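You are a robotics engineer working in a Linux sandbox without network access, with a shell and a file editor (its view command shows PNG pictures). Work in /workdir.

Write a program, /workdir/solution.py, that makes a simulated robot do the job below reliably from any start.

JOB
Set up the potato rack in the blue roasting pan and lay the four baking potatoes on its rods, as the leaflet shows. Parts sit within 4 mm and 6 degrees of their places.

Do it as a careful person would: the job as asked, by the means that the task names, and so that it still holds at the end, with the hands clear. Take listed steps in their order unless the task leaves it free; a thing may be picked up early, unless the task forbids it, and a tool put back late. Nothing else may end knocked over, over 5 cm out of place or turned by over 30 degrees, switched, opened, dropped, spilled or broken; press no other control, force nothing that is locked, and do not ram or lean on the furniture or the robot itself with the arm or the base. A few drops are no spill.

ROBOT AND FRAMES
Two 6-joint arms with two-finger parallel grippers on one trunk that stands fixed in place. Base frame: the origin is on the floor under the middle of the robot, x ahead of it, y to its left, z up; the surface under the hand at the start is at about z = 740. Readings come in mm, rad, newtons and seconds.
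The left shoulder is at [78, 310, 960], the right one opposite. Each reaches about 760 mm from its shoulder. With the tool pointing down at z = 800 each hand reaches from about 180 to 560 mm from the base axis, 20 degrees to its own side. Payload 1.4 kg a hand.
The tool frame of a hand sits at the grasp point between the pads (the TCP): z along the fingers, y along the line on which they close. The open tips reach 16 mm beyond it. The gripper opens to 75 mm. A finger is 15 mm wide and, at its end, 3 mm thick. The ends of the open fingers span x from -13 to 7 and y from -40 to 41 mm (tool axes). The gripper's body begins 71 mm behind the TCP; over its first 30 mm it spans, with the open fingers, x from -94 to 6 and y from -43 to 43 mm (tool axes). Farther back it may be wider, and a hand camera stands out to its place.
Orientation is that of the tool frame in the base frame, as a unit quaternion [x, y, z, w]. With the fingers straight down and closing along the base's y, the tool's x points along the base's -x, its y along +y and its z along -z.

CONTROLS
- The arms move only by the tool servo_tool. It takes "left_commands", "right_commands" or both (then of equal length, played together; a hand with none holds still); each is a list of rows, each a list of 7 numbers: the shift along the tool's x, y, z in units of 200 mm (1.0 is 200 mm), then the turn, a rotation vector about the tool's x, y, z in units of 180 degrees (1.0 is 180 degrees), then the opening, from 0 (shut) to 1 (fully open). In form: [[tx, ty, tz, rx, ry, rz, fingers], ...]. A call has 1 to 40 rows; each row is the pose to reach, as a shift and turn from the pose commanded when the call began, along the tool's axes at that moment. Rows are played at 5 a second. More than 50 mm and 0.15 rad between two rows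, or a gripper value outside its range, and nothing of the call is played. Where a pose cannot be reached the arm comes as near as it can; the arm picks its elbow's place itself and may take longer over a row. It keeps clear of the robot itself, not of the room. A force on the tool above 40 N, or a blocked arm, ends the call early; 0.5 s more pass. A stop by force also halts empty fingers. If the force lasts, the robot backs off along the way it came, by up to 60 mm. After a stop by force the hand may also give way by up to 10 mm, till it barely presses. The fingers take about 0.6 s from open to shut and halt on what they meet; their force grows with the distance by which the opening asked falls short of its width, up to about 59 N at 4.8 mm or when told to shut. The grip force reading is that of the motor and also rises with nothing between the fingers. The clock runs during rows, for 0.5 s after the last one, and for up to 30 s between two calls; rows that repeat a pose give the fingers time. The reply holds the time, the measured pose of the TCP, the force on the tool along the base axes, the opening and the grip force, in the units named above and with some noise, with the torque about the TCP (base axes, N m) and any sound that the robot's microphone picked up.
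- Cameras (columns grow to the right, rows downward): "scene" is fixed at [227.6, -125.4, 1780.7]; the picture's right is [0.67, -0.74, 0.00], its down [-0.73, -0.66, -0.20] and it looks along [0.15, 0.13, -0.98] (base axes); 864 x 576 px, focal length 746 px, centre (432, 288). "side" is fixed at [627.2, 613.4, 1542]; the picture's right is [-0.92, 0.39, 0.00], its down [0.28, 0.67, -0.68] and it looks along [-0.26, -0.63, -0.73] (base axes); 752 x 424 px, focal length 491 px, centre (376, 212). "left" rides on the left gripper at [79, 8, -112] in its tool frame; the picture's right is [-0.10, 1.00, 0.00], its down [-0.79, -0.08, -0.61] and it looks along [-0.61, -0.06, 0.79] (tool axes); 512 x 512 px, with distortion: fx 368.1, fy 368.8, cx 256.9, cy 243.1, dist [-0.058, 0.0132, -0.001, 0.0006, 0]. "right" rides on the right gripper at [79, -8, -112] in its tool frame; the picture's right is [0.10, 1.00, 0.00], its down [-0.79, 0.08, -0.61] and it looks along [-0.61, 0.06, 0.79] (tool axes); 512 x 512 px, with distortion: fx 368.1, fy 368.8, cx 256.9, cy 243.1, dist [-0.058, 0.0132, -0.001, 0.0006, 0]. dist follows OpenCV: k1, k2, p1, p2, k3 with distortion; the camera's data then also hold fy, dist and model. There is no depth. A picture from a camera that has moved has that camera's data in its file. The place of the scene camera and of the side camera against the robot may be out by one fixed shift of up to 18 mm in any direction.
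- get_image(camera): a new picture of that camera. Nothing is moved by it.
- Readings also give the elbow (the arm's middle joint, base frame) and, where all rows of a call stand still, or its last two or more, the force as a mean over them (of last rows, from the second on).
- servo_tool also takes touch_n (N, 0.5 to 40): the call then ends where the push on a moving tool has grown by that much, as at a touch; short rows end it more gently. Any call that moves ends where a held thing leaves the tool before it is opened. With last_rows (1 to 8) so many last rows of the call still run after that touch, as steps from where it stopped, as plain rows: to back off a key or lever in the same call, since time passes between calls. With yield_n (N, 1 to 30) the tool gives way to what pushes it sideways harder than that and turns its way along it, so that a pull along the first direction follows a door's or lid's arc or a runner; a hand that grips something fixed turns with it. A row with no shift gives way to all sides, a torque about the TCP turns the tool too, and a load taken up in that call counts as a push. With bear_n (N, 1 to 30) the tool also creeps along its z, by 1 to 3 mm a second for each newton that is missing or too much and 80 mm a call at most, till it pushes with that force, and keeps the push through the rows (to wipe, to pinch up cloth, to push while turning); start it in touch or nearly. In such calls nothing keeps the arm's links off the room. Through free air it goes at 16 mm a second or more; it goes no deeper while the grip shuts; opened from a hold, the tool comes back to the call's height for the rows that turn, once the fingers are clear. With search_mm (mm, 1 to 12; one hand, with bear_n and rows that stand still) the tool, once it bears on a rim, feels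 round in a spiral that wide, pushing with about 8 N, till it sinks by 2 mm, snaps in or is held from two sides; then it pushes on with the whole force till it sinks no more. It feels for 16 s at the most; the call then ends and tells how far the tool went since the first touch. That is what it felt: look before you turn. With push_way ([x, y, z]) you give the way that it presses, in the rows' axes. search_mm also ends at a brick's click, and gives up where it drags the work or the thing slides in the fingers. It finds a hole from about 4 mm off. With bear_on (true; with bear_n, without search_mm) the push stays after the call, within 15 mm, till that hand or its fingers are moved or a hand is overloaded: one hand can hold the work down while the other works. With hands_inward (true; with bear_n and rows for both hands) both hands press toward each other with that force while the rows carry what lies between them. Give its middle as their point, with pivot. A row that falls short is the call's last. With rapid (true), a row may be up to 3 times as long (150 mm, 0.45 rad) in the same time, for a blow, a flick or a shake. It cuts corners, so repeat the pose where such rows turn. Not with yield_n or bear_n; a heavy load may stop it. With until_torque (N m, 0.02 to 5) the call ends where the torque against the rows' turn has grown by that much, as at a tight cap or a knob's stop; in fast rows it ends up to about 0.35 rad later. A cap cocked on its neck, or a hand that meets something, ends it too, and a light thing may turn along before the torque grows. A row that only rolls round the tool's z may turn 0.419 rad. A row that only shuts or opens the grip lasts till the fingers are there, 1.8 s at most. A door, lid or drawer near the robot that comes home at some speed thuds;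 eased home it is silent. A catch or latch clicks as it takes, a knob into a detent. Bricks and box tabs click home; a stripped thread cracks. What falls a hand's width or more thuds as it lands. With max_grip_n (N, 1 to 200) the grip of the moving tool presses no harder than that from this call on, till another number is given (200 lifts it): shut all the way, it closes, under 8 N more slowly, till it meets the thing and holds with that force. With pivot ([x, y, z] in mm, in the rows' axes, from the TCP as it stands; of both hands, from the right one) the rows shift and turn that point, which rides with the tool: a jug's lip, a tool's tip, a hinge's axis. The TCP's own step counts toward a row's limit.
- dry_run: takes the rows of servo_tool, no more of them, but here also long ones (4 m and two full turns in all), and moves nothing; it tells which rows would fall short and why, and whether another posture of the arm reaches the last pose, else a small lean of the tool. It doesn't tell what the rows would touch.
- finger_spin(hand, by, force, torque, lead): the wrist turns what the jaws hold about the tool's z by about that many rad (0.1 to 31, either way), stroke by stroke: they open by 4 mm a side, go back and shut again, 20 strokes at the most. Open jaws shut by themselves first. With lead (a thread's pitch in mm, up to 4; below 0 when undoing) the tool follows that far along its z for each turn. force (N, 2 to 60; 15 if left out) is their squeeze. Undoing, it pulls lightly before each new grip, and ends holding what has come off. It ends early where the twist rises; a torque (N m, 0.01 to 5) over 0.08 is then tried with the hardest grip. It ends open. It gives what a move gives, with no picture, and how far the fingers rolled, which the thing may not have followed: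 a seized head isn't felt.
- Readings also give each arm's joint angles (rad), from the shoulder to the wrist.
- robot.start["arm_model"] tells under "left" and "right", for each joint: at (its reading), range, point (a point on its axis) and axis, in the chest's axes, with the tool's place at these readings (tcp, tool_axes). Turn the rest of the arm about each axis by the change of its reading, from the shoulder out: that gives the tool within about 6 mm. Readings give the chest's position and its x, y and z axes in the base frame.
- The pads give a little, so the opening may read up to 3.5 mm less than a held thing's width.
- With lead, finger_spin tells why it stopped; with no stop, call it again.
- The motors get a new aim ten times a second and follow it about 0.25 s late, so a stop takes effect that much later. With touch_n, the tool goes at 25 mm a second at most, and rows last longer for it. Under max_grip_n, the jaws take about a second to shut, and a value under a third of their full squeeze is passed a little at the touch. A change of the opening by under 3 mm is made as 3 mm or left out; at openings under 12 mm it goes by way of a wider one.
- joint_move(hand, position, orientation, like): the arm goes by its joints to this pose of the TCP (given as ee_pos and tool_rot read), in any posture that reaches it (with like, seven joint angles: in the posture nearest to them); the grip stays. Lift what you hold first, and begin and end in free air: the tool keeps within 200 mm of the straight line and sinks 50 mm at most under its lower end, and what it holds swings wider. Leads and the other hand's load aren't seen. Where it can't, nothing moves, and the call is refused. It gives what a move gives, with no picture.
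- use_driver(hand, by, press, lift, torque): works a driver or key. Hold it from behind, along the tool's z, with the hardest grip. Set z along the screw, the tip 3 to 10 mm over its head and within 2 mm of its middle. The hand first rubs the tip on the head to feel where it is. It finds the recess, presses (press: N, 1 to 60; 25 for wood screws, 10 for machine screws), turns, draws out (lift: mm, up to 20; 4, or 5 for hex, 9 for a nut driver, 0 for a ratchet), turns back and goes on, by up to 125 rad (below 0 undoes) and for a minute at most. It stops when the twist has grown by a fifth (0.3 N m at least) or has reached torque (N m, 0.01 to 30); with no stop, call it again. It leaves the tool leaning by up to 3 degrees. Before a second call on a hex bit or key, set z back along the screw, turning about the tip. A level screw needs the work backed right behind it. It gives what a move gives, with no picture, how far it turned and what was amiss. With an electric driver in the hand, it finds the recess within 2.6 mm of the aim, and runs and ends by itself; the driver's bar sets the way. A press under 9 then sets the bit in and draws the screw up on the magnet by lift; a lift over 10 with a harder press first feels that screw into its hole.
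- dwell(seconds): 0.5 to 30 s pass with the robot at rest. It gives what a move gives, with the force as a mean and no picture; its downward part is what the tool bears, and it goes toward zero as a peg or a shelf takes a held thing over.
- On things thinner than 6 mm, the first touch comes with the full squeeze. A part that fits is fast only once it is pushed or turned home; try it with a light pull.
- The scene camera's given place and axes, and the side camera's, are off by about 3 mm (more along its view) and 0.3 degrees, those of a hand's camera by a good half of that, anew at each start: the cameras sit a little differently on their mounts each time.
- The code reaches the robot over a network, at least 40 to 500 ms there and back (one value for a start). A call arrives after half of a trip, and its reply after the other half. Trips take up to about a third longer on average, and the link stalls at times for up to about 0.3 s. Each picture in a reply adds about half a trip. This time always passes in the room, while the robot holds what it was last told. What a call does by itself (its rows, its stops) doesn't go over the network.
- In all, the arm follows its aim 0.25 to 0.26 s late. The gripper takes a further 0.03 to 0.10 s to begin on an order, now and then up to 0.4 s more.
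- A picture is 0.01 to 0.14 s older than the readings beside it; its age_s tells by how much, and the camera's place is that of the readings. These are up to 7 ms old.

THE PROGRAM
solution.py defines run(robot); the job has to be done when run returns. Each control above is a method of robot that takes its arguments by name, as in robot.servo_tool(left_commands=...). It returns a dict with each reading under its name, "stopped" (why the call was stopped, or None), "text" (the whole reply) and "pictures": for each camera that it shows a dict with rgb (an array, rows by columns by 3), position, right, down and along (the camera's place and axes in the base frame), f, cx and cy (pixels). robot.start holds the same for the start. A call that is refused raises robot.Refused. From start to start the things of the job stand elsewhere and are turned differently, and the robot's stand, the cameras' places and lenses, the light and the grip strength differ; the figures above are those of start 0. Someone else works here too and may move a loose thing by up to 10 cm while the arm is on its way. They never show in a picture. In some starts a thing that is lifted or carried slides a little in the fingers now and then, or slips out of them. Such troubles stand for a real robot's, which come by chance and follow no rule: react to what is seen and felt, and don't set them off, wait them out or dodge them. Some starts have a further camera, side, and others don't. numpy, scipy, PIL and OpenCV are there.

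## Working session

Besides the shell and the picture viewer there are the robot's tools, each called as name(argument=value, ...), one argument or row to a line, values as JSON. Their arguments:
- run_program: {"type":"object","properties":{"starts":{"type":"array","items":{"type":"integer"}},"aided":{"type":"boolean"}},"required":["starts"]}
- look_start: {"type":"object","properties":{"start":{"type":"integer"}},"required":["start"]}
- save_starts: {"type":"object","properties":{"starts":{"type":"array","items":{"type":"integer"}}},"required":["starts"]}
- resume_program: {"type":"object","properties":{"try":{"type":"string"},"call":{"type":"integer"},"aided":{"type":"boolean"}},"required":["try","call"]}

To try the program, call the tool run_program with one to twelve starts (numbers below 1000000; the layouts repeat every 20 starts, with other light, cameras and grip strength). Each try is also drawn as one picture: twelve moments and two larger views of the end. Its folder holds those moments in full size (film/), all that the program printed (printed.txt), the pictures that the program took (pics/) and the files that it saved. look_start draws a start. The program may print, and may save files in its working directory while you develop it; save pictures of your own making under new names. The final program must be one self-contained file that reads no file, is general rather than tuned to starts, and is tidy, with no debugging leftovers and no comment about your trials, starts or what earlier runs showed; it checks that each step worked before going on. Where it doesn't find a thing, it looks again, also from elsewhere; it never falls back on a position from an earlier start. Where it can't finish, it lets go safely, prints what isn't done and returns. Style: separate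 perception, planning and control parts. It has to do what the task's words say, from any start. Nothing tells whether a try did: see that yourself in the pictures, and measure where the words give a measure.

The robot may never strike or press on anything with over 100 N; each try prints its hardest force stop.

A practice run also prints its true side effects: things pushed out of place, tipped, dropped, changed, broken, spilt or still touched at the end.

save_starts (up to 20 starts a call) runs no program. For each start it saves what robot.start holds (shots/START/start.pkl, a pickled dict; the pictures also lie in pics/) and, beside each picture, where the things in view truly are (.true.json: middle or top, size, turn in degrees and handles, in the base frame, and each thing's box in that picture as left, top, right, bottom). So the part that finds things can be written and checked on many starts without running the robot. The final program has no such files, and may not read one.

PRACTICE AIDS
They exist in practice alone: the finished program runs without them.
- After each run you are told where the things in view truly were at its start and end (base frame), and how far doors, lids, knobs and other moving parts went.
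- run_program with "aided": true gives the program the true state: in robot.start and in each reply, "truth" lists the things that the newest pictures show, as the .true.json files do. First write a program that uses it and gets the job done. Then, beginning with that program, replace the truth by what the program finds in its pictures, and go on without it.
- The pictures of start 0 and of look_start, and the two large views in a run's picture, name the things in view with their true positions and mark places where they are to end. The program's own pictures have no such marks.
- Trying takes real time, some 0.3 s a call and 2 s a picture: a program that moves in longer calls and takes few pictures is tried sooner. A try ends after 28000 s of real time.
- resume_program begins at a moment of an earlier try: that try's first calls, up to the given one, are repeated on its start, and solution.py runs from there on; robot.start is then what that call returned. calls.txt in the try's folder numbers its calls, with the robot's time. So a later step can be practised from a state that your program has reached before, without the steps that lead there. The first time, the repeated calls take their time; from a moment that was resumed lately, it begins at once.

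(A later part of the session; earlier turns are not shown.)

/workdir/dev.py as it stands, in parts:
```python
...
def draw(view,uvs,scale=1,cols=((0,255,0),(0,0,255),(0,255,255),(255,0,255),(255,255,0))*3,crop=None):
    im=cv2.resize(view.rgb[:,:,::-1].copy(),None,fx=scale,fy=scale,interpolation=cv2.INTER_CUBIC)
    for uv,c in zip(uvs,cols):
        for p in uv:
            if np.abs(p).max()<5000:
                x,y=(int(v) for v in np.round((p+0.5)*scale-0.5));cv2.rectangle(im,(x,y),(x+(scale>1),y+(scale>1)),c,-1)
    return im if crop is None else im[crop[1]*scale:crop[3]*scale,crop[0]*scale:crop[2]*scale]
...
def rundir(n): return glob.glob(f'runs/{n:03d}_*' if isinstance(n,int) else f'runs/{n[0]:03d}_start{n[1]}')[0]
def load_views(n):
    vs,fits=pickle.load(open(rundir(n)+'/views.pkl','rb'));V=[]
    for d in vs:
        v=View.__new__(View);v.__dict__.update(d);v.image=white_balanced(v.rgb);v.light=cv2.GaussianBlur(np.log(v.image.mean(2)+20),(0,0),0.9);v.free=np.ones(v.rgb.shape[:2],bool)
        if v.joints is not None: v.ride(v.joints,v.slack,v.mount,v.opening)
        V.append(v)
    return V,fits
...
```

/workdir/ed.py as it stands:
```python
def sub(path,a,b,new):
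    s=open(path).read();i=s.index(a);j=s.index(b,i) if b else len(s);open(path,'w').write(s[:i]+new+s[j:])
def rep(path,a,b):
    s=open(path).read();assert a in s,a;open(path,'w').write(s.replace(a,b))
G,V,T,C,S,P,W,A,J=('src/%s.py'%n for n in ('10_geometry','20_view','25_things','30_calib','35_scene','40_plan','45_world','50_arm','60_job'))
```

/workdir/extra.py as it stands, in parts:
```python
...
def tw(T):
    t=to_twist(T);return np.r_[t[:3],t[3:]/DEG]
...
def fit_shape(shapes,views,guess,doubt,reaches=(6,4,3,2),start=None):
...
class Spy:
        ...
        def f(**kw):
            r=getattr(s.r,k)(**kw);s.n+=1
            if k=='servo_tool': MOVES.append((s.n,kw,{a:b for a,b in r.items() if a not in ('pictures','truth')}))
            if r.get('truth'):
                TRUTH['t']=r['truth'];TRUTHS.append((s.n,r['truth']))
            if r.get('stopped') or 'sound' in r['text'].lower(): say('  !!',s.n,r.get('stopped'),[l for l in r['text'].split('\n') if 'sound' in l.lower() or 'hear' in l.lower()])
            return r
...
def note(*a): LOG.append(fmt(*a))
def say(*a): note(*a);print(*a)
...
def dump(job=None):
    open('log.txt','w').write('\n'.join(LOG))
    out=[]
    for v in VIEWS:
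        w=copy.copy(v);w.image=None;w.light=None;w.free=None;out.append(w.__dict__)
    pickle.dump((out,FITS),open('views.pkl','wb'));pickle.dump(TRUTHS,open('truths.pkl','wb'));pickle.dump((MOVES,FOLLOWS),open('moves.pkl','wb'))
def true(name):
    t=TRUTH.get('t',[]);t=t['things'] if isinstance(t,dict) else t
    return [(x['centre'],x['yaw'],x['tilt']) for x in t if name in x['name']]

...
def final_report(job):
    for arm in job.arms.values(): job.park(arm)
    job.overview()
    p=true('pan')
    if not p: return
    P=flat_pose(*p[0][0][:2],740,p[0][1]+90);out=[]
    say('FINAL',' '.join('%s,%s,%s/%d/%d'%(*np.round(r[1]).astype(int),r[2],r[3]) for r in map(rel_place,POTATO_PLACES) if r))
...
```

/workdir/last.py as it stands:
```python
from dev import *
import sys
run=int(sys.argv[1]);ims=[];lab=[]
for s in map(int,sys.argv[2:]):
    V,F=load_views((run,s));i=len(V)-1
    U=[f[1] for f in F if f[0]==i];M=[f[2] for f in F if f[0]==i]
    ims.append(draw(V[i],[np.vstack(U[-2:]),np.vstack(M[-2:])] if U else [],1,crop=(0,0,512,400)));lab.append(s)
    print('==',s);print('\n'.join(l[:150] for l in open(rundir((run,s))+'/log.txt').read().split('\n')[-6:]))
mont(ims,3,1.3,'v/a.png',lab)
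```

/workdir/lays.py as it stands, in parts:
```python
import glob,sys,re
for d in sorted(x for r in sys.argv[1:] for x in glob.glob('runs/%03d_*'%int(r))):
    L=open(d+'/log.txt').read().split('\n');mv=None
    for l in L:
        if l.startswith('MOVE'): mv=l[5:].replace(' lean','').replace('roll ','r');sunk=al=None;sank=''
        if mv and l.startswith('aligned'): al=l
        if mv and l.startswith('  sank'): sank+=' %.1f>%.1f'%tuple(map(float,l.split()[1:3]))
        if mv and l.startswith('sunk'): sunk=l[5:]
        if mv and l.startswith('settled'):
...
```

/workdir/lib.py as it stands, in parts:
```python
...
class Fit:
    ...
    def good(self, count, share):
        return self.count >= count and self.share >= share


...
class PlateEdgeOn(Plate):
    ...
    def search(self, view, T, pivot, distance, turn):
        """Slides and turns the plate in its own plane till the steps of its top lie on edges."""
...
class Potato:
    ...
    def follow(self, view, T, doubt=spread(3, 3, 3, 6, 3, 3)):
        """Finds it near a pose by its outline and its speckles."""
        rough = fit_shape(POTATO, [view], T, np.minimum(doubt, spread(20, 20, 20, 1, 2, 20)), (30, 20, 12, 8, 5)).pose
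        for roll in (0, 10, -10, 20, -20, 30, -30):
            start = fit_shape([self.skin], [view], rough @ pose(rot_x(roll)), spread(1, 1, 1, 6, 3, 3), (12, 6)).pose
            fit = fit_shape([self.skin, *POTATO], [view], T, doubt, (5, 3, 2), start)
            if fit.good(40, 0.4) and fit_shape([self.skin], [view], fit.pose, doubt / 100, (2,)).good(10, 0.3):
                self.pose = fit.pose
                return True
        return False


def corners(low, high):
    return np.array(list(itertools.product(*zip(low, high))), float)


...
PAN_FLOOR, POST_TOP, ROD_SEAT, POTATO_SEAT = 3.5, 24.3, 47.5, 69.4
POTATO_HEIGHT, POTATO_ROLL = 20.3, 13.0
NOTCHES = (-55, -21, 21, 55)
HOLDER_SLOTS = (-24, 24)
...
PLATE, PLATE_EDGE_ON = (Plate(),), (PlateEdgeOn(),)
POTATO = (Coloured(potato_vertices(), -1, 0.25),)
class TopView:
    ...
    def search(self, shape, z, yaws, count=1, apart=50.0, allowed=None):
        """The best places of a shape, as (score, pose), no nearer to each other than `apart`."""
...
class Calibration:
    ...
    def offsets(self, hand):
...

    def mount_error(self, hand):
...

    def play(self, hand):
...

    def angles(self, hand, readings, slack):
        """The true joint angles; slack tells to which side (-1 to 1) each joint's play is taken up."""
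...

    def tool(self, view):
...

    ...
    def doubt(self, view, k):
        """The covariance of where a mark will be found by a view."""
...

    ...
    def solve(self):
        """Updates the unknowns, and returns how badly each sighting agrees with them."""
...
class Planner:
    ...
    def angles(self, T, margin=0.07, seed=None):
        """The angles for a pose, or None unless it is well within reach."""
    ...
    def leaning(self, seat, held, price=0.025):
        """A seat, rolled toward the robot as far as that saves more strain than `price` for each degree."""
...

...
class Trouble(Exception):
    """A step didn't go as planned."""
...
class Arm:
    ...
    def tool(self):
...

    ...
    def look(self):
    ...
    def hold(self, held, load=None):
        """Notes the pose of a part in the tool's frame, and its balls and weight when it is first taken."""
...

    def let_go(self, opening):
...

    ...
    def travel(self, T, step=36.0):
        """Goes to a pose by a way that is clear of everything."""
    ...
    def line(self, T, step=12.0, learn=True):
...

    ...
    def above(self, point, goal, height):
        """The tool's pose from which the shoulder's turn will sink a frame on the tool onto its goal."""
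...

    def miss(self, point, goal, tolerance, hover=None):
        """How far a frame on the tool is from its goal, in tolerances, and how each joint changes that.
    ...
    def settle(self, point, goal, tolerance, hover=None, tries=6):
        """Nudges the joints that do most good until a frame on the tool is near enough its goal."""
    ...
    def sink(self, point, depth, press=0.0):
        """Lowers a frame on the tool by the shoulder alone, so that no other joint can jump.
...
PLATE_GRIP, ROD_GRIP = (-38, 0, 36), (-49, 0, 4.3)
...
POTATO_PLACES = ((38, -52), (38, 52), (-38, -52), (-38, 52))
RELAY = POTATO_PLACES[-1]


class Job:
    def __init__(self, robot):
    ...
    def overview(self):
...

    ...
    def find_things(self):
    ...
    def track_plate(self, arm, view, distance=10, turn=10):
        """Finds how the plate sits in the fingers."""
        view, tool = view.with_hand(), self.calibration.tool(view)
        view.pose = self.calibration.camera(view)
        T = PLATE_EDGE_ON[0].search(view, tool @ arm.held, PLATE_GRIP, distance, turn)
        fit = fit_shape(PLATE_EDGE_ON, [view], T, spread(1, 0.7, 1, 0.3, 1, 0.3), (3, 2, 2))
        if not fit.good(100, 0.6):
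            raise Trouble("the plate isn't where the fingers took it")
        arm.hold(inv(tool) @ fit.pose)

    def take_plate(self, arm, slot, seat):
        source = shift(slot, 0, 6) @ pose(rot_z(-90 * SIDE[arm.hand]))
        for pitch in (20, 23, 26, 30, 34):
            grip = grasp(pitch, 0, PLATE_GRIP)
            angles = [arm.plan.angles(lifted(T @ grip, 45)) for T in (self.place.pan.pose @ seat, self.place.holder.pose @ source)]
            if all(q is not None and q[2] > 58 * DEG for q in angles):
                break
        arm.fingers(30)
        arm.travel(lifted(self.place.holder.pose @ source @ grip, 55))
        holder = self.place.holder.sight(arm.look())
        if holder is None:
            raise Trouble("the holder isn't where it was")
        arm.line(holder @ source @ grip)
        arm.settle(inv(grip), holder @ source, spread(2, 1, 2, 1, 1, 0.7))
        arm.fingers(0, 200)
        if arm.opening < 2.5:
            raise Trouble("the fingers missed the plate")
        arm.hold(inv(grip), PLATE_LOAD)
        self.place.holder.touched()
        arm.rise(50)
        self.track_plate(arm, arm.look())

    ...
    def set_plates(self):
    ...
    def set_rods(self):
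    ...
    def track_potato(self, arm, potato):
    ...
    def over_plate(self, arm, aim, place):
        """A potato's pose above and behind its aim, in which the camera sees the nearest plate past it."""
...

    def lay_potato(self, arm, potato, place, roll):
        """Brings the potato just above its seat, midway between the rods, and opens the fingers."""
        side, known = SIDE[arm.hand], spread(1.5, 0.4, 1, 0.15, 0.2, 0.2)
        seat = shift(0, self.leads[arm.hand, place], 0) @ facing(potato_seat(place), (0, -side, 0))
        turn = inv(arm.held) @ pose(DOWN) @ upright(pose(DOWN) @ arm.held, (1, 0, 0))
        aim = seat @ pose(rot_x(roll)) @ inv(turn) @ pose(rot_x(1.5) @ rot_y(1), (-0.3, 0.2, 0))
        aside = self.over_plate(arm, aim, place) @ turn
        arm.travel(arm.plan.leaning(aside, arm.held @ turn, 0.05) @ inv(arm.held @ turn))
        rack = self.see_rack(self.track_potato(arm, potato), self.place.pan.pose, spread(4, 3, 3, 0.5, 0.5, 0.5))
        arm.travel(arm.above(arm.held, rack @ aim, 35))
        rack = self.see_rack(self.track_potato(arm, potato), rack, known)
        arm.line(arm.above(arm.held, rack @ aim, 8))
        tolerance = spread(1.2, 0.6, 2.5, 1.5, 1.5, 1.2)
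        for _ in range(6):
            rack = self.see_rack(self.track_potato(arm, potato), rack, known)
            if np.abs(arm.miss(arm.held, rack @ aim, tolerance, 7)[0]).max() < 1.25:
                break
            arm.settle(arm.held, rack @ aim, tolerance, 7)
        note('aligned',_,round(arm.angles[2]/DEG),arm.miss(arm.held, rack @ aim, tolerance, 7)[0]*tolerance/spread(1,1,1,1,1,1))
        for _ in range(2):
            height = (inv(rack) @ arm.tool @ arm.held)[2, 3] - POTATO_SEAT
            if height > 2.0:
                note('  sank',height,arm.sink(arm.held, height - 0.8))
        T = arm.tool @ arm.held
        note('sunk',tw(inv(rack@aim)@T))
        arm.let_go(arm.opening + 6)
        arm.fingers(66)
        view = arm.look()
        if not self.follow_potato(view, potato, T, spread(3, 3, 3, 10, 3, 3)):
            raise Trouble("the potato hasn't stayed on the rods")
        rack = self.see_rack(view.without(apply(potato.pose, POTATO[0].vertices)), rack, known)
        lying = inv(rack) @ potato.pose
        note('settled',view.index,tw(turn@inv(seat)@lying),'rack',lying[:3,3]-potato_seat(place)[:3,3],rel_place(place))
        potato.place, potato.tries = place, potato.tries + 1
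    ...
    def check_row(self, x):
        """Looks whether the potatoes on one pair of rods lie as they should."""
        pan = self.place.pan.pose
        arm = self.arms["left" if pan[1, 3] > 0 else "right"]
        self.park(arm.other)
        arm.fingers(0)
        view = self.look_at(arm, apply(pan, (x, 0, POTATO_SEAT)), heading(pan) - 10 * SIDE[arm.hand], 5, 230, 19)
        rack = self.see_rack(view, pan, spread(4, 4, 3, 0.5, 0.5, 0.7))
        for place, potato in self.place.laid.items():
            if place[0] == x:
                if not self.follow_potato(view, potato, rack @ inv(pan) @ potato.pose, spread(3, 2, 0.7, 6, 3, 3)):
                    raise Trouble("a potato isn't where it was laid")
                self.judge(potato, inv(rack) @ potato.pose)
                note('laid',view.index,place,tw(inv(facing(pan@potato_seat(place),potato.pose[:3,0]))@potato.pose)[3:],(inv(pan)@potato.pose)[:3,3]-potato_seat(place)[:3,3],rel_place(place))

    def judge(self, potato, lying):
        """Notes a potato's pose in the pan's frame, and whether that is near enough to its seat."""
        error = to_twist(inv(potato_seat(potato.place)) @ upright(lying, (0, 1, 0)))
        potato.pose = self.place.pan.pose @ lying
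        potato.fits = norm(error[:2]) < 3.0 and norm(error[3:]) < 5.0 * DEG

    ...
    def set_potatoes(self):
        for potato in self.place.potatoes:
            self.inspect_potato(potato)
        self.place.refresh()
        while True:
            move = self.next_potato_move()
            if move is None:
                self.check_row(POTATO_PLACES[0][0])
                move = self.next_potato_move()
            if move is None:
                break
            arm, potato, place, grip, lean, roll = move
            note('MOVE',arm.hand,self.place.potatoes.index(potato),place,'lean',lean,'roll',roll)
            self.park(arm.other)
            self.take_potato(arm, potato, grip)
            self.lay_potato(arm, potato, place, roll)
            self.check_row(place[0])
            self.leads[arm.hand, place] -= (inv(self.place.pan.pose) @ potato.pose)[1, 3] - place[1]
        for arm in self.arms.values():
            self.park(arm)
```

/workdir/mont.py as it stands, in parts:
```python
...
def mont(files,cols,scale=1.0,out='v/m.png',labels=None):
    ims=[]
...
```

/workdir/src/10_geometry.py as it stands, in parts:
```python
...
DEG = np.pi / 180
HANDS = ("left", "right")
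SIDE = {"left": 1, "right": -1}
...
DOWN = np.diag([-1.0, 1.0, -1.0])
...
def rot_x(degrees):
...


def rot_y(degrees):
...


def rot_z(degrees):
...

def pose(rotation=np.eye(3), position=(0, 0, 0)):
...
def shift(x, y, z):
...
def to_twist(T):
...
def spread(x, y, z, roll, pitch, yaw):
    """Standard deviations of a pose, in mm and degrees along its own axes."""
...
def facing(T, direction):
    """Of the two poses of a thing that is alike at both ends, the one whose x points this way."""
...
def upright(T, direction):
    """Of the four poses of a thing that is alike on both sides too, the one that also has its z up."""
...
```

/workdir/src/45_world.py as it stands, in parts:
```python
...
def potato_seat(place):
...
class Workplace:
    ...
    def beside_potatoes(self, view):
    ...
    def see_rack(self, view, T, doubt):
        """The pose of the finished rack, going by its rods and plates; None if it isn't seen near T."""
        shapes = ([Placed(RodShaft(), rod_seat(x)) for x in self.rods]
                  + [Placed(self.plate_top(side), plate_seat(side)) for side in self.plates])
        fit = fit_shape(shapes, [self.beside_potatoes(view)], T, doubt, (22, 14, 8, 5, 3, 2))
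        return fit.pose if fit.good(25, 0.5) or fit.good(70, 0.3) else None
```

```bash
cd /workdir
python3 - <<'E'
from ed import *
# potato following
sub(T,"        for roll in (0, 10, -10, 20, -20, 30, -30):","def corners(",'''        fits = []
        for roll in (0, 10, -10, 20, -20, 30, -30):
            start = fit_shape([self.skin], [view], rough @ pose(rot_x(roll)), spread(1, 1, 1, 6, 3, 3), (12, 6)).pose
            fits.append(fit_shape([self.skin, *POTATO], [view], T, doubt, (5, 3, 2), start))
            if fits[-1].good(40, 0.4) and fit_shape([self.skin], [view], fits[-1].pose, doubt / 100, (2,)).good(10, 0.3):
                self.pose = fits[-1].pose
                return True
        best = max(fits, key=lambda fit: fit.count)
        if not fit_shape(POTATO, [view], best.pose, doubt / 100, (3,)).good(30, 0.45):
            return False
        self.pose = best.pose
        return True


''')
sub(W,"        fit = fit_shape(shapes, [self.beside_potatoes(view)], T, doubt,","\n\n\0" if False else None,'''        view = self.beside_potatoes(view)
        starts = [T @ shift(0, k * doubt[1], 0) for k in ((0, 1.3, -1.3) if doubt[1] > 1 else (0,))]
        fit = max((fit_shape(shapes, [view], T, doubt, (22, 14, 8, 5, 3, 2), start) for start in starts),
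                  key=lambda fit: fit.count)
        return fit.pose if fit.good(25, 0.35) else None


''')
sub(J,"        T = PLATE_EDGE_ON[0].search(view, tool @ arm.held","    def take_plate(",'''        for aside in (0, 1.5, -1.5, 3, -3):
            T = PLATE_EDGE_ON[0].search(view, tool @ arm.held @ shift(0, aside, 0), PLATE_GRIP, distance, turn)
            fit = fit_shape(PLATE_EDGE_ON, [view], T, spread(1, 0.7, 1, 0.3, 1, 0.3), (3, 2, 2))
            if fit.good(100, 0.6):
                arm.hold(inv(tool) @ fit.pose)
                return
        raise Trouble("the plate isn't where the fingers took it")

''')
sub(J,"    def lay_potato(","        arm.let_go(arm.opening + 6)",'''    def lower_potato(self, arm, potato, rack, aim):
        """Sinks the potato to just above the rods, anew if it strays from midway between them."""
        tolerance = spread(1.2, 0.6, 2.5, 1.5, 1.5, 1.0)
        for _ in range(4):
            arm.line(arm.above(arm.held, rack @ aim, 8))
            for _ in range(6):
                rack = self.see_rack(self.track_potato(arm, potato), rack, RACK_KNOWN)
                if np.abs(arm.miss(arm.held, rack @ aim, tolerance, 7)[0]).max() < 1.25:
                    break
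                arm.settle(arm.held, rack @ aim, tolerance, 7)
            note('aligned',_,round(arm.angles[2]/DEG),arm.miss(arm.held, rack @ aim, tolerance, 7)[0]*tolerance/spread(1,1,1,1,1,1))
            for _ in range(2):
                height = (inv(rack) @ arm.tool @ arm.held)[2, 3] - POTATO_SEAT
                if height > 2.0:
                    note('  sank',height,arm.sink(arm.held, height - 0.8))
            note('sunk',tw(inv(rack@aim)@arm.tool@arm.held))
            if np.abs(to_twist(inv(rack @ aim) @ arm.tool @ arm.held) / spread(2, 1.3, 4, 2.5, 3, 1.7)).max() < 1:
                break
        return rack

    def lay_potato(self, arm, potato, place, roll):
        side = SIDE[arm.hand]
        seat = shift(0, self.leads[arm.hand, place], 0) @ facing(potato_seat(place), (0, -side, 0))
        turn = inv(arm.held) @ pose(DOWN) @ upright(pose(DOWN) @ arm.held, (1, 0, 0))
        aim = seat @ pose(rot_x(roll)) @ inv(turn) @ POTATO_BALANCE
        aside = self.over_plate(arm, aim, place) @ turn
        arm.travel(arm.plan.leaning(aside, arm.held @ turn, 0.05) @ inv(arm.held @ turn))
        rack = self.place.see_rack(self.track_potato(arm, potato), self.place.pan.pose, spread(4, 3, 3, 0.5, 0.5, 0.5))
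        note('over plate',rack is not None and tw(inv(self.place.pan.pose)@rack))
        rack = self.place.pan.pose if rack is None else rack
        arm.travel(arm.above(arm.held, rack @ aim, 35))
        rack = self.see_rack(self.track_potato(arm, potato), rack, spread(2.5, 0.4, 2, 0.2, 0.3, 0.3))
        rack = self.lower_potato(arm, potato, rack, aim)
        T = arm.tool @ arm.held
''')
rep(J,"rack, known)","rack, RACK_KNOWN)")
rep(J,"RELAY = POTATO_PLACES[-1]\n","RELAY = POTATO_PLACES[-1]\nPOTATO_BALANCE = pose(rot_z(0.5) @ rot_x(1.5) @ rot_y(2.2), (-0.4, 0.9, 0))\nRACK_KNOWN = spread(1.5, 0.4, 1, 0.15, 0.2, 0.2)\n")
rep(J,"upright(lying, (0, 1, 0)))","upright(lying @ POTATO_AXES, (0, 1, 0)))")
rep(J,"potato.fits = norm(error[:2]) < 3.0 and norm(error[3:]) < 5.0 * DEG","potato.fits = norm(error[:2] * [1, 0.7]) < 3.0 and norm(error[3:] * [1, 0.7, 1]) < 5.0 * DEG")
rep(T,"NOTCHES = (","POTATO_AXES = pose(rot_z(0.8) @ rot_y(-1.3))\nNOTCHES = (")
rep(J,"self.leads[arm.hand, place] -= (inv(self.place.pan.pose) @ potato.pose)[1, 3] - place[1]","self.leads[arm.hand, place] -= ((inv(self.place.pan.pose) @ potato.pose)[1, 3] - place[1]) / 2")
rep(J,"spread(3, 2, 0.7, 6, 3, 3)","spread(3, 2, 0.7, 6, 1.5, 2)")
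E
tail -12 src/45_world.py
cat > e1.py <<'E'
import traceback
def run(robot):
    robot=Spy(robot);job=Job(robot)
    try:
        job.find_things()
        note('chi',job.calibration.solve(),'pan',tw(job.place.pan.pose),true('pan'))
        for h in HANDS: note('offsets',h,job.calibration.offsets(h)/DEG,tw(job.calibration.mount_error(h)),job.calibration.play(h)/DEG)
        job.set_plates();note('plates done')
        job.set_rods();note('rods done')
        job.set_potatoes();final_report(job)
    except Trouble as e:
        say('TROUBLE',e)
        for a in job.arms.values(): a.look()
        job.overview()
    except Exception: say(traceback.format_exc())
    finally: dump()
E
cat dbg.py e1.py > extra.py; ./build.sh extra.py
```

```text
    def see_rack(self, view, T, doubt):
        """The pose of the finished rack, going by its rods and plates; None if it isn't seen near T."""
        shapes = ([Placed(RodShaft(), rod_seat(x)) for x in self.rods]
                  + [Placed(self.plate_top(side), plate_seat(side)) for side in self.plates])
        view = self.beside_potatoes(view)
        starts = [T @ shift(0, k * doubt[1], 0) for k in ((0, 1.3, -1.3) if doubt[1] > 1 else (0,))]
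        fit = max((fit_shape(shapes, [view], T, doubt, (22, 14, 8, 5, 3, 2), start) for start in starts),
                  key=lambda fit: fit.count)
        return fit.pose if fit.good(25, 0.35) else None
```

run_program(
  starts=[21,23,25,26,27,32,33,34],
  aided=true,
)

```text
start 21: the program ran to its end; ended at 380 s after 262 calls; force stops 0; side effects: roast potato0 is still touched; picture: runs/022_start21/film.png
truly, at the start (base frame, mm): roasting pan middle [585.0, 0.0, 754.0], turned -90.0 degrees; notched plate middle [394.0, 27.0, 772.0], turned -80.0 degrees; notched plate middle [441.0, 35.0, 772.0], turned -80.0 degrees; rack rod middle [490.0, -190.0, 762.0], turned 11.0 degrees; rack rod middle [496.0, -223.0, 762.0], turned 11.0 degrees; rack rod middle [502.0, -255.0, 762.0], turned 11.0 degrees; rack rod middle [508.0, -287.0, 762.0], turned 11.0 degrees; baking potato middle [484.0, 190.0, 760.0], turned -6.0 degrees; baking potato middle [486.0, 288.0, 760.0], turned 175.0 degrees; baking potato middle [611.0, 200.0, 760.0], turned -178.0 degrees; baking potato middle [610.0, 278.0, 760.0], turned 7.0 degrees; spacer sleeve middle [430.0, -480.0, 761.0], turned -90.0 degrees; spacer sleeve middle [430.0, -550.0, 761.0], turned -90.0 degrees; ricing disc middle [530.0, -450.0, 761.0], turned -90.0 degrees; disc rest middle [530.0, -450.0, 750.0], turned -90.0 degrees; press plunger middle [530.0, -550.0, 797.0], turned -90.0 degrees
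truly, at the end (base frame, mm): roasting pan middle [585.0, 0.0, 754.0], turned -90.0 degrees; notched plate middle [584.0, 110.0, 770.0], turned 0.0 degrees; notched plate middle [585.0, -110.0, 770.0], turned 180.0 degrees; rack rod middle [564.0, -2.0, 788.0], turned 90.0 degrees; rack rod middle [530.0, 0.0, 788.0], turned 90.0 degrees; rack rod middle [640.0, -1.0, 788.0], turned 90.0 degrees; rack rod middle [605.0, -1.0, 788.0], turned 90.0 degrees; baking potato middle [624.0, -51.0, 856.0], turned -88.0 degrees; baking potato middle [622.0, 54.0, 808.0], turned 92.0 degrees; baking potato middle [611.0, 200.0, 760.0], turned -178.0 degrees; baking potato middle [610.0, 278.0, 760.0], turned 7.0 degrees; rack leaflet middle [785.0, -20.0, 873.0], turned -90.0 degrees; rod rest middle [499.0, -240.0, 751.0], turned -79.0 degrees; plate holder middle [416.0, 31.0, 749.0], turned -80.0 degrees; hopper tube middle [635.0, -455.0, 770.0], turned -90.0 degrees; ricing disc middle [530.0, -450.0, 761.0], turned -90.0 degrees
TROUBLE the potato isn't where the fingers took it

start 23: the program ran to its end; ended at 836 s after 600 calls; force stops 0; side effects: none; picture: runs/022_start23/film.png
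truly, at the start (base frame, mm): roasting pan middle [535.0, 0.0, 754.0], turned -90.0 degrees; notched plate middle [331.0, -12.0, 772.0], turned -96.0 degrees; notched plate middle [379.0, -18.0, 772.0], turned -96.0 degrees; rack rod middle [453.0, -218.0, 762.0], turned -8.0 degrees; rack rod middle [448.0, -251.0, 762.0], turned -8.0 degrees; rack rod middle [443.0, -284.0, 762.0], turned -8.0 degrees; rack rod middle [438.0, -316.0, 762.0], turned -8.0 degrees; baking potato middle [434.0, 190.0, 760.0], turned -6.0 degrees; baking potato middle [436.0, 288.0, 760.0], turned 175.0 degrees; baking potato middle [561.0, 200.0, 760.0], turned -178.0 degrees; baking potato middle [560.0, 278.0, 760.0], turned 7.0 degrees; rod rest middle [445.0, -268.0, 751.0], turned -98.0 degrees; plate holder middle [355.0, -15.0, 749.0], turned -96.0 degrees; ricing disc middle [480.0, -450.0, 761.0], turned -90.0 degrees; spacer sleeve middle [380.0, -480.0, 761.0], turned -90.0 degrees; disc rest middle [480.0, -450.0, 750.0], turned -90.0 degrees
truly, at the end (base frame, mm): roasting pan middle [535.0, 0.0, 754.0], turned -90.0 degrees; notched plate middle [534.0, 110.0, 770.0], turned 0.0 degrees; notched plate middle [536.0, -110.0, 770.0], turned 180.0 degrees; rack rod middle [514.0, -1.0, 788.0], turned 90.0 degrees; rack rod middle [479.0, -1.0, 788.0], turned 90.0 degrees; rack rod middle [590.0, 1.0, 788.0], turned 90.0 degrees; rack rod middle [556.0, -1.0, 788.0], turned 90.0 degrees; baking potato middle [498.0, -51.0, 808.0], turned -91.0 degrees; baking potato middle [573.0, 50.0, 808.0], turned 91.0 degrees; baking potato middle [573.0, -51.0, 808.0], turned 92.0 degrees; baking potato middle [497.0, 53.0, 808.0], turned -87.0 degrees; spacer sleeve middle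 [380.0, -480.0, 761.0], turned -90.0 degrees; spacer sleeve middle [380.0, -550.0, 761.0], turned -90.0 degrees; ricing disc middle [480.0, -450.0, 761.0], turned -90.0 degrees; disc rest middle [480.0, -450.0, 750.0], turned -90.0 degrees; press plunger middle [480.0, -550.0, 797.0], turned -90.0 degrees
FINAL 0,1,0/2/3 0,-2,0/1/2 1,1,0/-1/6 0,1,0/3/3

start 25: the simulator could not run this start; take another

start 26: the program ran to its end; ended at 815 s after 458 calls; force stops 0; side effects: none; picture: runs/022_start26/film.png
truly, at the start (base frame, mm): roasting pan middle [523.0, -8.0, 754.0], turned -88.0 degrees; notched plate middle [329.0, -19.0, 772.0], turned -92.0 degrees; notched plate middle [377.0, -21.0, 772.0], turned -92.0 degrees; rack rod middle [500.0, -204.0, 762.0], turned 2.0 degrees; rack rod middle [501.0, -237.0, 762.0], turned 2.0 degrees; rack rod middle [502.0, -270.0, 762.0], turned 2.0 degrees; rack rod middle [504.0, -303.0, 762.0], turned 2.0 degrees; baking potato middle [434.0, 190.0, 760.0], turned -6.0 degrees; baking potato middle [436.0, 288.0, 760.0], turned 175.0 degrees; baking potato middle [561.0, 200.0, 760.0], turned -178.0 degrees; baking potato middle [560.0, 278.0, 760.0], turned 7.0 degrees; spacer sleeve middle [380.0, -480.0, 761.0], turned -90.0 degrees; spacer sleeve middle [380.0, -550.0, 761.0], turned -90.0 degrees; ricing disc middle [480.0, -450.0, 761.0], turned -90.0 degrees; disc rest middle [480.0, -450.0, 750.0], turned -90.0 degrees; press plunger middle [480.0, -550.0, 797.0], turned -90.0 degrees
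truly, at the end (base frame, mm): roasting pan middle [523.0, -8.0, 754.0], turned -88.0 degrees; notched plate middle [519.0, 102.0, 770.0], turned 2.0 degrees; notched plate middle [525.0, -118.0, 770.0], turned -178.0 degrees; rack rod middle [501.0, -9.0, 788.0], turned 91.0 degrees; rack rod middle [466.0, -10.0, 788.0], turned 92.0 degrees; rack rod middle [577.0, -7.0, 788.0], turned 92.0 degrees; rack rod middle [542.0, -7.0, 788.0], turned 92.0 degrees; baking potato middle [485.0, -61.0, 808.0], turned 92.0 degrees; baking potato middle [559.0, 43.0, 808.0], turned 93.0 degrees; baking potato middle [562.0, -61.0, 808.0], turned 93.0 degrees; baking potato middle [483.0, 44.0, 808.0], turned -86.0 degrees; spacer sleeve middle [380.0, -480.0, 761.0], turned -90.0 degrees; spacer sleeve middle [380.0, -550.0, 761.0], turned -90.0 degrees; ricing disc middle [480.0, -450.0, 761.0], turned -90.0 degrees; disc rest middle [480.0, -450.0, 750.0], turned -90.0 degrees; press plunger middle [480.0, -550.0, 797.0], turned -90.0 degrees
FINAL -1,-2,0/1/2 0,-2,0/1/2 -2,0,0/0/4 0,1,0/2/4

start 27: the program ran to its end; ended at 596 s after 405 calls; force stops 0; side effects: none; picture: runs/022_start27/film.png
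truly, at the start (base frame, mm): roasting pan middle [574.0, -107.0, 754.0], turned -94.0 degrees; notched plate middle [384.0, -150.0, 772.0], turned -85.0 degrees; notched plate middle [432.0, -146.0, 772.0], turned -85.0 degrees; rack rod middle [517.0, -319.0, 762.0], turned -3.0 degrees; rack rod middle [516.0, -352.0, 762.0], turned -3.0 degrees; rack rod middle [514.0, -384.0, 762.0], turned -3.0 degrees; rack rod middle [512.0, -417.0, 762.0], turned -3.0 degrees; baking potato middle [484.0, 90.0, 760.0], turned -6.0 degrees; baking potato middle [486.0, 188.0, 760.0], turned 175.0 degrees; baking potato middle [611.0, 100.0, 760.0], turned -178.0 degrees; baking potato middle [610.0, 178.0, 760.0], turned 7.0 degrees; spacer sleeve middle [430.0, -580.0, 761.0], turned -90.0 degrees; spacer sleeve middle [430.0, -650.0, 761.0], turned -90.0 degrees; ricing disc middle [530.0, -550.0, 761.0], turned -90.0 degrees; disc rest middle [530.0, -550.0, 750.0], turned -90.0 degrees; press plunger middle [530.0, -650.0, 797.0], turned -90.0 degrees
truly, at the end (base frame, mm): roasting pan middle [574.0, -107.0, 754.0], turned -94.0 degrees; notched plate middle [581.0, 3.0, 770.0], turned -4.0 degrees; notched plate middle [566.0, -217.0, 770.0], turned 176.0 degrees; rack rod middle [553.0, -105.0, 788.0], turned 86.0 degrees; rack rod middle [518.0, -103.0, 788.0], turned 86.0 degrees; rack rod middle [629.0, -111.0, 788.0], turned 86.0 degrees; rack rod middle [594.0, -109.0, 788.0], turned 86.0 degrees; baking potato middle [615.0, -58.0, 808.0], turned 88.0 degrees; baking potato middle [531.0, -156.0, 808.0], turned 88.0 degrees; baking potato middle [608.0, -163.0, 808.0], turned 88.0 degrees; baking potato middle [538.0, -54.0, 808.0], turned -93.0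 degrees; plate holder middle [407.0, -147.0, 749.0], turned -86.0 degrees; rack leaflet middle [786.0, -100.0, 873.0], turned -90.0 degrees; spacer sleeve middle [430.0, -580.0, 761.0], turned -90.0 degrees; rod rest middle [515.0, -369.0, 751.0], turned -93.0 degrees; spacer sleeve middle [430.0, -650.0, 761.0], turned -90.0 degrees
TROUBLE the potato hasn't stayed on the rods

start 32: the program ran to its end; ended at 631 s after 393 calls; force stops 0; side effects: none; picture: runs/022_start32/film.png
truly, at the start (base frame, mm): roasting pan middle [576.0, -63.0, 754.0], turned -90.0 degrees; notched plate middle [397.0, -96.0, 772.0], turned -97.0 degrees; notched plate middle [444.0, -102.0, 772.0], turned -97.0 degrees; rack rod middle [540.0, -285.0, 762.0], turned -18.0 degrees; rack rod middle [529.0, -317.0, 762.0], turned -18.0 degrees; rack rod middle [519.0, -348.0, 762.0], turned -18.0 degrees; rack rod middle [509.0, -379.0, 762.0], turned -18.0 degrees; baking potato middle [484.0, 140.0, 760.0], turned -6.0 degrees; baking potato middle [486.0, 238.0, 760.0], turned 175.0 degrees; baking potato middle [611.0, 150.0, 760.0], turned -178.0 degrees; baking potato middle [610.0, 228.0, 760.0], turned 7.0 degrees; spacer sleeve middle [430.0, -530.0, 761.0], turned -90.0 degrees; spacer sleeve middle [430.0, -600.0, 761.0], turned -90.0 degrees; press plunger middle [530.0, -600.0, 797.0], turned -90.0 degrees; ricing disc middle [530.0, -500.0, 761.0], turned -90.0 degrees; bridge bar middle [401.0, -770.0, 746.0], turned -90.0 degrees
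truly, at the end (base frame, mm): roasting pan middle [576.0, -63.0, 754.0], turned -90.0 degrees; notched plate middle [575.0, 47.0, 770.0], turned 0.0 degrees; notched plate middle [576.0, -173.0, 770.0], turned -180.0 degrees; rack rod middle [555.0, -63.0, 788.0], turned 90.0 degrees; rack rod middle [521.0, -63.0, 788.0], turned 90.0 degrees; rack rod middle [657.0, -64.0, 776.0], turned 77.0 degrees; rack rod middle [596.0, -62.0, 788.0], turned 90.0 degrees; baking potato middle [621.0, -112.0, 782.0], turned 85.0 degrees; baking potato middle [486.0, 238.0, 760.0], turned 175.0 degrees; baking potato middle [611.0, 150.0, 760.0], turned -178.0 degrees; baking potato middle [610.0, 228.0, 760.0], turned 7.0 degrees; plate holder middle [418.0, -97.0, 749.0], turned -97.0 degrees; rack leaflet middle [780.0, -19.0, 873.0], turned -92.0 degrees; rod rest middle [524.0, -333.0, 751.0], turned -108.0 degrees; ricing disc middle [530.0, -500.0, 761.0], turned -90.0 degrees; disc rest middle [530.0, -500.0, 750.0], turned -90.0 degrees
TROUBLE a potato isn't where it was laid

start 33: the program ran to its end; ended at 565 s after 325 calls; force stops 0; side effects: none; picture: runs/022_start33/film.png
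truly, at the start (base frame, mm): roasting pan middle [528.0, -70.0, 754.0], turned -90.0 degrees; notched plate middle [336.0, -31.0, 772.0], turned -102.0 degrees; notched plate middle [383.0, -42.0, 772.0], turned -102.0 degrees; rack rod middle [472.0, -279.0, 762.0], turned -23.0 degrees; rack rod middle [460.0, -310.0, 762.0], turned -23.0 degrees; rack rod middle [447.0, -340.0, 762.0], turned -23.0 degrees; rack rod middle [434.0, -371.0, 762.0], turned -23.0 degrees; baking potato middle [434.0, 140.0, 760.0], turned -6.0 degrees; baking potato middle [436.0, 238.0, 760.0], turned 175.0 degrees; baking potato middle [561.0, 150.0, 760.0], turned -178.0 degrees; baking potato middle [560.0, 228.0, 760.0], turned 7.0 degrees; plate holder middle [360.0, -37.0, 749.0], turned -102.0 degrees; rod rest middle [453.0, -326.0, 751.0], turned -113.0 degrees; spacer sleeve middle [380.0, -530.0, 761.0], turned -90.0 degrees; ricing disc middle [480.0, -500.0, 761.0], turned -90.0 degrees; disc rest middle [480.0, -500.0, 750.0], turned -90.0 degrees
truly, at the end (base frame, mm): roasting pan middle [528.0, -70.0, 754.0], turned -90.0 degrees; notched plate middle [528.0, 40.0, 770.0], turned 0.0 degrees; notched plate middle [528.0, -180.0, 770.0], turned 180.0 degrees; rack rod middle [507.0, -69.0, 788.0], turned 90.0 degrees; rack rod middle [473.0, -68.0, 788.0], turned 90.0 degrees; rack rod middle [583.0, -68.0, 788.0], turned 90.0 degrees; rack rod middle [549.0, -70.0, 788.0], turned 90.0 degrees; baking potato middle [566.0, -17.0, 809.0], turned 92.0 degrees; baking potato middle [565.0, -120.0, 809.0], turned 93.0 degrees; baking potato middle [489.0, -120.0, 809.0], turned 92.0 degrees; baking potato middle [490.0, -17.0, 809.0], turned -88.0 degrees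; plate holder middle [359.0, -36.0, 749.0], turned -102.0 degrees; rack leaflet middle [738.0, -66.0, 873.0], turned -90.0 degrees; rod rest middle [453.0, -326.0, 751.0], turned -113.0 degrees; ricing disc middle [480.0, -500.0, 761.0], turned -90.0 degrees
TROUBLE no free way for the right arm

start 34: the program ran to its end; ended at 668 s after 401 calls; force stops 0; side effects: roast potato3 is still touched; picture: runs/022_start34/film.png
truly, at the start (base frame, mm): roasting pan middle [585.0, -50.0, 754.0], turned -90.0 degrees; notched plate middle [400.0, -26.0, 772.0], turned -77.0 degrees; notched plate middle [447.0, -15.0, 772.0], turned -77.0 degrees; rack rod middle [502.0, -282.0, 762.0], turned 18.0 degrees; rack rod middle [512.0, -313.0, 762.0], turned 18.0 degrees; rack rod middle [523.0, -344.0, 762.0], turned 18.0 degrees; rack rod middle [533.0, -376.0, 762.0], turned 18.0 degrees; baking potato middle [484.0, 140.0, 760.0], turned -6.0 degrees; baking potato middle [486.0, 238.0, 760.0], turned 175.0 degrees; baking potato middle [611.0, 150.0, 760.0], turned -178.0 degrees; baking potato middle [610.0, 228.0, 760.0], turned 7.0 degrees; spacer sleeve middle [430.0, -530.0, 761.0], turned -90.0 degrees; spacer sleeve middle [430.0, -600.0, 761.0], turned -90.0 degrees; ricing disc middle [530.0, -500.0, 761.0], turned -90.0 degrees; disc rest middle [530.0, -500.0, 750.0], turned -90.0 degrees; press plunger middle [530.0, -600.0, 797.0], turned -90.0 degrees
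truly, at the end (base frame, mm): roasting pan middle [585.0, -50.0, 754.0], turned -90.0 degrees; notched plate middle [584.0, 60.0, 770.0], turned 0.0 degrees; notched plate middle [585.0, -160.0, 770.0], turned -180.0 degrees; rack rod middle [564.0, -51.0, 788.0], turned 90.0 degrees; rack rod middle [529.0, -50.0, 788.0], turned 90.0 degrees; rack rod middle [639.0, -50.0, 788.0], turned 90.0 degrees; rack rod middle [605.0, -50.0, 788.0], turned 90.0 degrees; baking potato middle [622.0, 0.0, 808.0], turned 91.0 degrees; baking potato middle [623.0, -101.0, 808.0], turned 92.0 degrees; baking potato middle [547.0, -103.0, 808.0], turned 92.0 degrees; baking potato middle [551.0, 2.0, 821.0], turned -89.0 degrees; plate holder middle [423.0, -20.0, 749.0], turned -77.0 degrees; rack leaflet middle [786.0, -63.0, 873.0], turned -89.0 degrees; rod rest middle [517.0, -330.0, 751.0], turned -71.0 degrees
TROUBLE the rack isn't where it was
```

```bash
cd /workdir; cat > last.py <<'E'
from dev import *
import sys
run=int(sys.argv[1]);ims=[];lab=[]
for s in map(int,sys.argv[2:]):
    V,F=load_views((run,s));L=open(rundir((run,s))+'/log.txt').read().split('\n');i=len(V)-1-2*any(l.startswith('TROUBLE') for l in L)
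    U=[f[1] for f in F if f[0]==i];M=[f[2] for f in F if f[0]==i]
    ims.append(draw(V[i],[np.vstack(U[-2:]),np.vstack(M[-2:])] if U else [],1,crop=(0,0,512,400)));lab.append(s)
    print('==',s);print('\n'.join(l[:120] for l in L[-5:]))
mont(ims,3,1.3,'v/a.png',lab)
E
python3 last.py 22 21 27 32 33 34; python3 lays.py 22 | cut -c5-190
```

```text
== 21
   fit [80] Skin 39 0.24 [10.15 -0.67 -1.45 -1.18  8.06 -6.53]
   fit [80] Skin 24 0.14 [ 8.53 -2.39 -2.17  3.67  8.46 -0.32]
   fit [80] Skin 40 0.25 [ 8.24 -0.03 -1.52 -6.1   8.56 -6.19]
   fit [80] Coloured 36 0.43 [ 0.  0.  0.  0.  0. -0.]
TROUBLE the potato isn't where the fingers took it
== 27
   fit [115] Skin 68 0.38 [-2.29 -0.03  2.94  1.65 -1.26  0.32]
   fit [115] Skin 26 0.14 [ 0.92 -0.13  1.64 21.19 -0.99 -2.86]
   fit [115] Skin 40 0.23 [-3.8   0.84  3.17 -7.29 -0.85  2.93]
   fit [115] Coloured 33 0.38 [-0. -0.  0.  0.  0.  0.]
TROUBLE the potato hasn't stayed on the rods
== 32
   fit [85] Skin 27 0.19 [13.73  6.07 -1.9  -5.72  0.29  0.9 ]
   fit [85] Skin 8 0.08 [ 10.66 -22.08  -6.99  44.43  -4.2    1.28]
   fit [85] Skin 9 0.06 [11.46  9.07 -1.72 -1.25 -0.48  0.18]
   fit [85] Coloured 28 0.3 [ 0. -0.  0.  0.  0.  0.]
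TROUBLE a potato isn't where it was laid
== 33
   fit [96] Skin 126 0.71 [ 0.63  2.34 -0.07 -1.29  0.13  0.05]
   fit [96] Skin 70 0.85 [ 0. -0.  0. -0.  0.  0.]
laid 96 (38, -52) [1.49 3.68 2.78] [-3.08  2.1  -0.36] ('TRUE', [-1.0, 2.0, 1.0], 3, 3)
MOVE right 2 (38, -52) lean (50, 3, 0.42) roll 0
TROUBLE no free way for the right arm
== 34
   fit [115] Skin 56 0.33 [-0.14 -0.26 -0.53 -0.84 -0.84 -0.08]
   fit [115] Coloured 44 0.5 [ 0.  0. -0. -0.  0.  0.]
potato in hand 115 [-0.06 -0.3  -0.7  -0.93 -1.11 -0.01]
   fit [115] Placed 15 0.6 [-0.05 -0.01 -0.04  0.   -0.01  0.03]
TROUBLE the rack isn't where it was
21  left 2 (38, 52) (38, 21, 0.04) r0        |   0.9  -0.1   0.8  -0.3  -0.2   0.0 |   1.8   0.1  -0.1   1.7   4.8   0.3 | [-1.0, 2.0, 0.0], 2, 3  6.3>4.7 4.3>3.6
21  left 0 (-38, 52) (44, 0, 0.02) r0        |   0.4   1.1   0.3   1.2  -0.6  -0.4 |   1.4   0.7  -0.1   3.6   3.6  -0.1 | [0.0, -1.0, 0.0], 0, 4  8.7>8.3 9.1>8.8
21  right 0 (38, -52) (44, -15, 0.3) r0      |  -1.4   0.9   1.6   0.3  -0.1   0.4 |  -0.9   0.4  -0.1   5.2   4.5   1.4 | [0.0, 1.0, 0.0], 2, 4  6.1>4.4
23  left 1 (38, -52) (38, 18, 0.0) r0        |   0.1   0.4  -0.1  -0.4  -0.2   0.0 |   1.5   0.0  -0.0   0.7   5.2   0.3 | [0.0, 1.0, 1.0], 2, 3  8.4>8.5
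23  left 2 (38, 52) (32, 9, 0.0) r0          |  -1.3  -1.1   2.1  -0.9   0.2  -0.0 |  -1.8  -1.4  -0.3   1.1   2.9   0.2 | [1.0, -1.0, 1.0], 1, 0  8.8>6.7 2.2>0.1
23  left 0 (-38, -52) (38, 0, 0.0) r0        |   0.7   0.1   0.7  -0.9   0.4  -0.1 |   0.6   1.0  -0.1   2.6   2.7   0.8 | [1.0, -1.0, 1.0], 2, 4  9.3>8.6
23  left 3 (-38, 52) (25, 0, 0.0) r0         |   0.5   0.4   2.3  -0.5   0.0   0.8 |   1.8   1.3  -0.2   3.1   4.2   0.3 | [0.0, -1.0, 1.0], 2, 5  8.1>5.5 2.7>0.4
23  left 3 (-38, 52) (25, 0, 0.0) r0         |   1.6   0.6   1.4  -0.3  -0.1   0.8 |   1.3   1.4  -0.1   2.3   2.7   4.4 | [0.0, 0.0, 1.0], 6, 4  7.3>4.3 2.9>1.6 7.4>6.1
23  right 0 (-38, -52) (25, 0, 0.0) r0       |  -0.4   1.1   1.5   0.8   0.6   0.0 |   0.4   0.6   0.6   6.0   4.8  -0.3 | [1.0, 0.0, 1.0], 1, 6  9.3>7.3 2.0>0.5
23  right 0 (-38, -52) (25, 0, 0.0) r0       |  -0.4   1.7   1.9   0.5   0.2  -0.3 |  -0.2   1.0   0.5   6.4   4.8  -0.3 | [2.0, 1.0, 1.0], 0, 7  8.9>6.4 2.5>0.3 6.4>4.3 2.1>0.3 7.9>3.8 
23  right 0 (-38, -52) (25, 0, 0.0) r0       |   0.5  -0.3   1.5   0.1   0.0   0.9 |   0.4  -0.3   0.5   3.2   4.0   1.8 | [0.0, 1.0, 0.0], 2, 4  8.7>7.3
23  right 0 (-38, -52) (25, 0, 0.0) r0       |  -0.6   0.7   1.7  -0.5   0.0  -0.8 |  -0.1   0.2   0.1   5.1   4.9  -1.9 | [1.0, 1.0, 0.0], -1, 6  8.5>6.7
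23  right 0 (-38, -52) (25, 0, 0.0) r0       |  -0.9   0.8   1.7   0.6   0.1  -0.9 |   0.0   0.4   0.4   5.1   5.3  -2.0 | [1.0, 1.0, 0.0], -1, 6  6.5>4.8
23  left 3 (-38, 52) (25, 0, 0.0) r0         |   0.6   0.5   0.6  -0.0   0.6   0.1 |   1.4   1.4  -0.2   3.1   4.2   0.5 | [0.0, 0.0, 1.0], 2, 5  5.2>4.6
23  left 3 (-38, 52) (25, 0, 0.0) r0         |   0.2   0.9   1.1  -0.2   0.2  -0.8 |   1.6   1.5  -0.1   4.0   4.7  -1.3 | [1.0, 0.0, 1.0], 0, 6  7.6>6.6
23  left 3 (-38, 52) (25, 0, 0.0) r0         |   0.2  -0.9   0.6  -0.2   0.5   0.8 |   0.7   0.7  -0.4   1.2   3.8   1.3 | [0.0, 1.0, 0.0], 3, 3  6.7>4.4 2.3>0.8 6.6>6.1Traceback (most recent call last):
  File "/workdir/lays.py", line 3, in <module>
    L=open(d+'/log.txt').read().split('\n');mv=None
      ~~~~^^^^^^^^^^^^^^
FileNotFoundError: [Errno 2] No such file or directory: 'runs/022_start25/log.txt'
```

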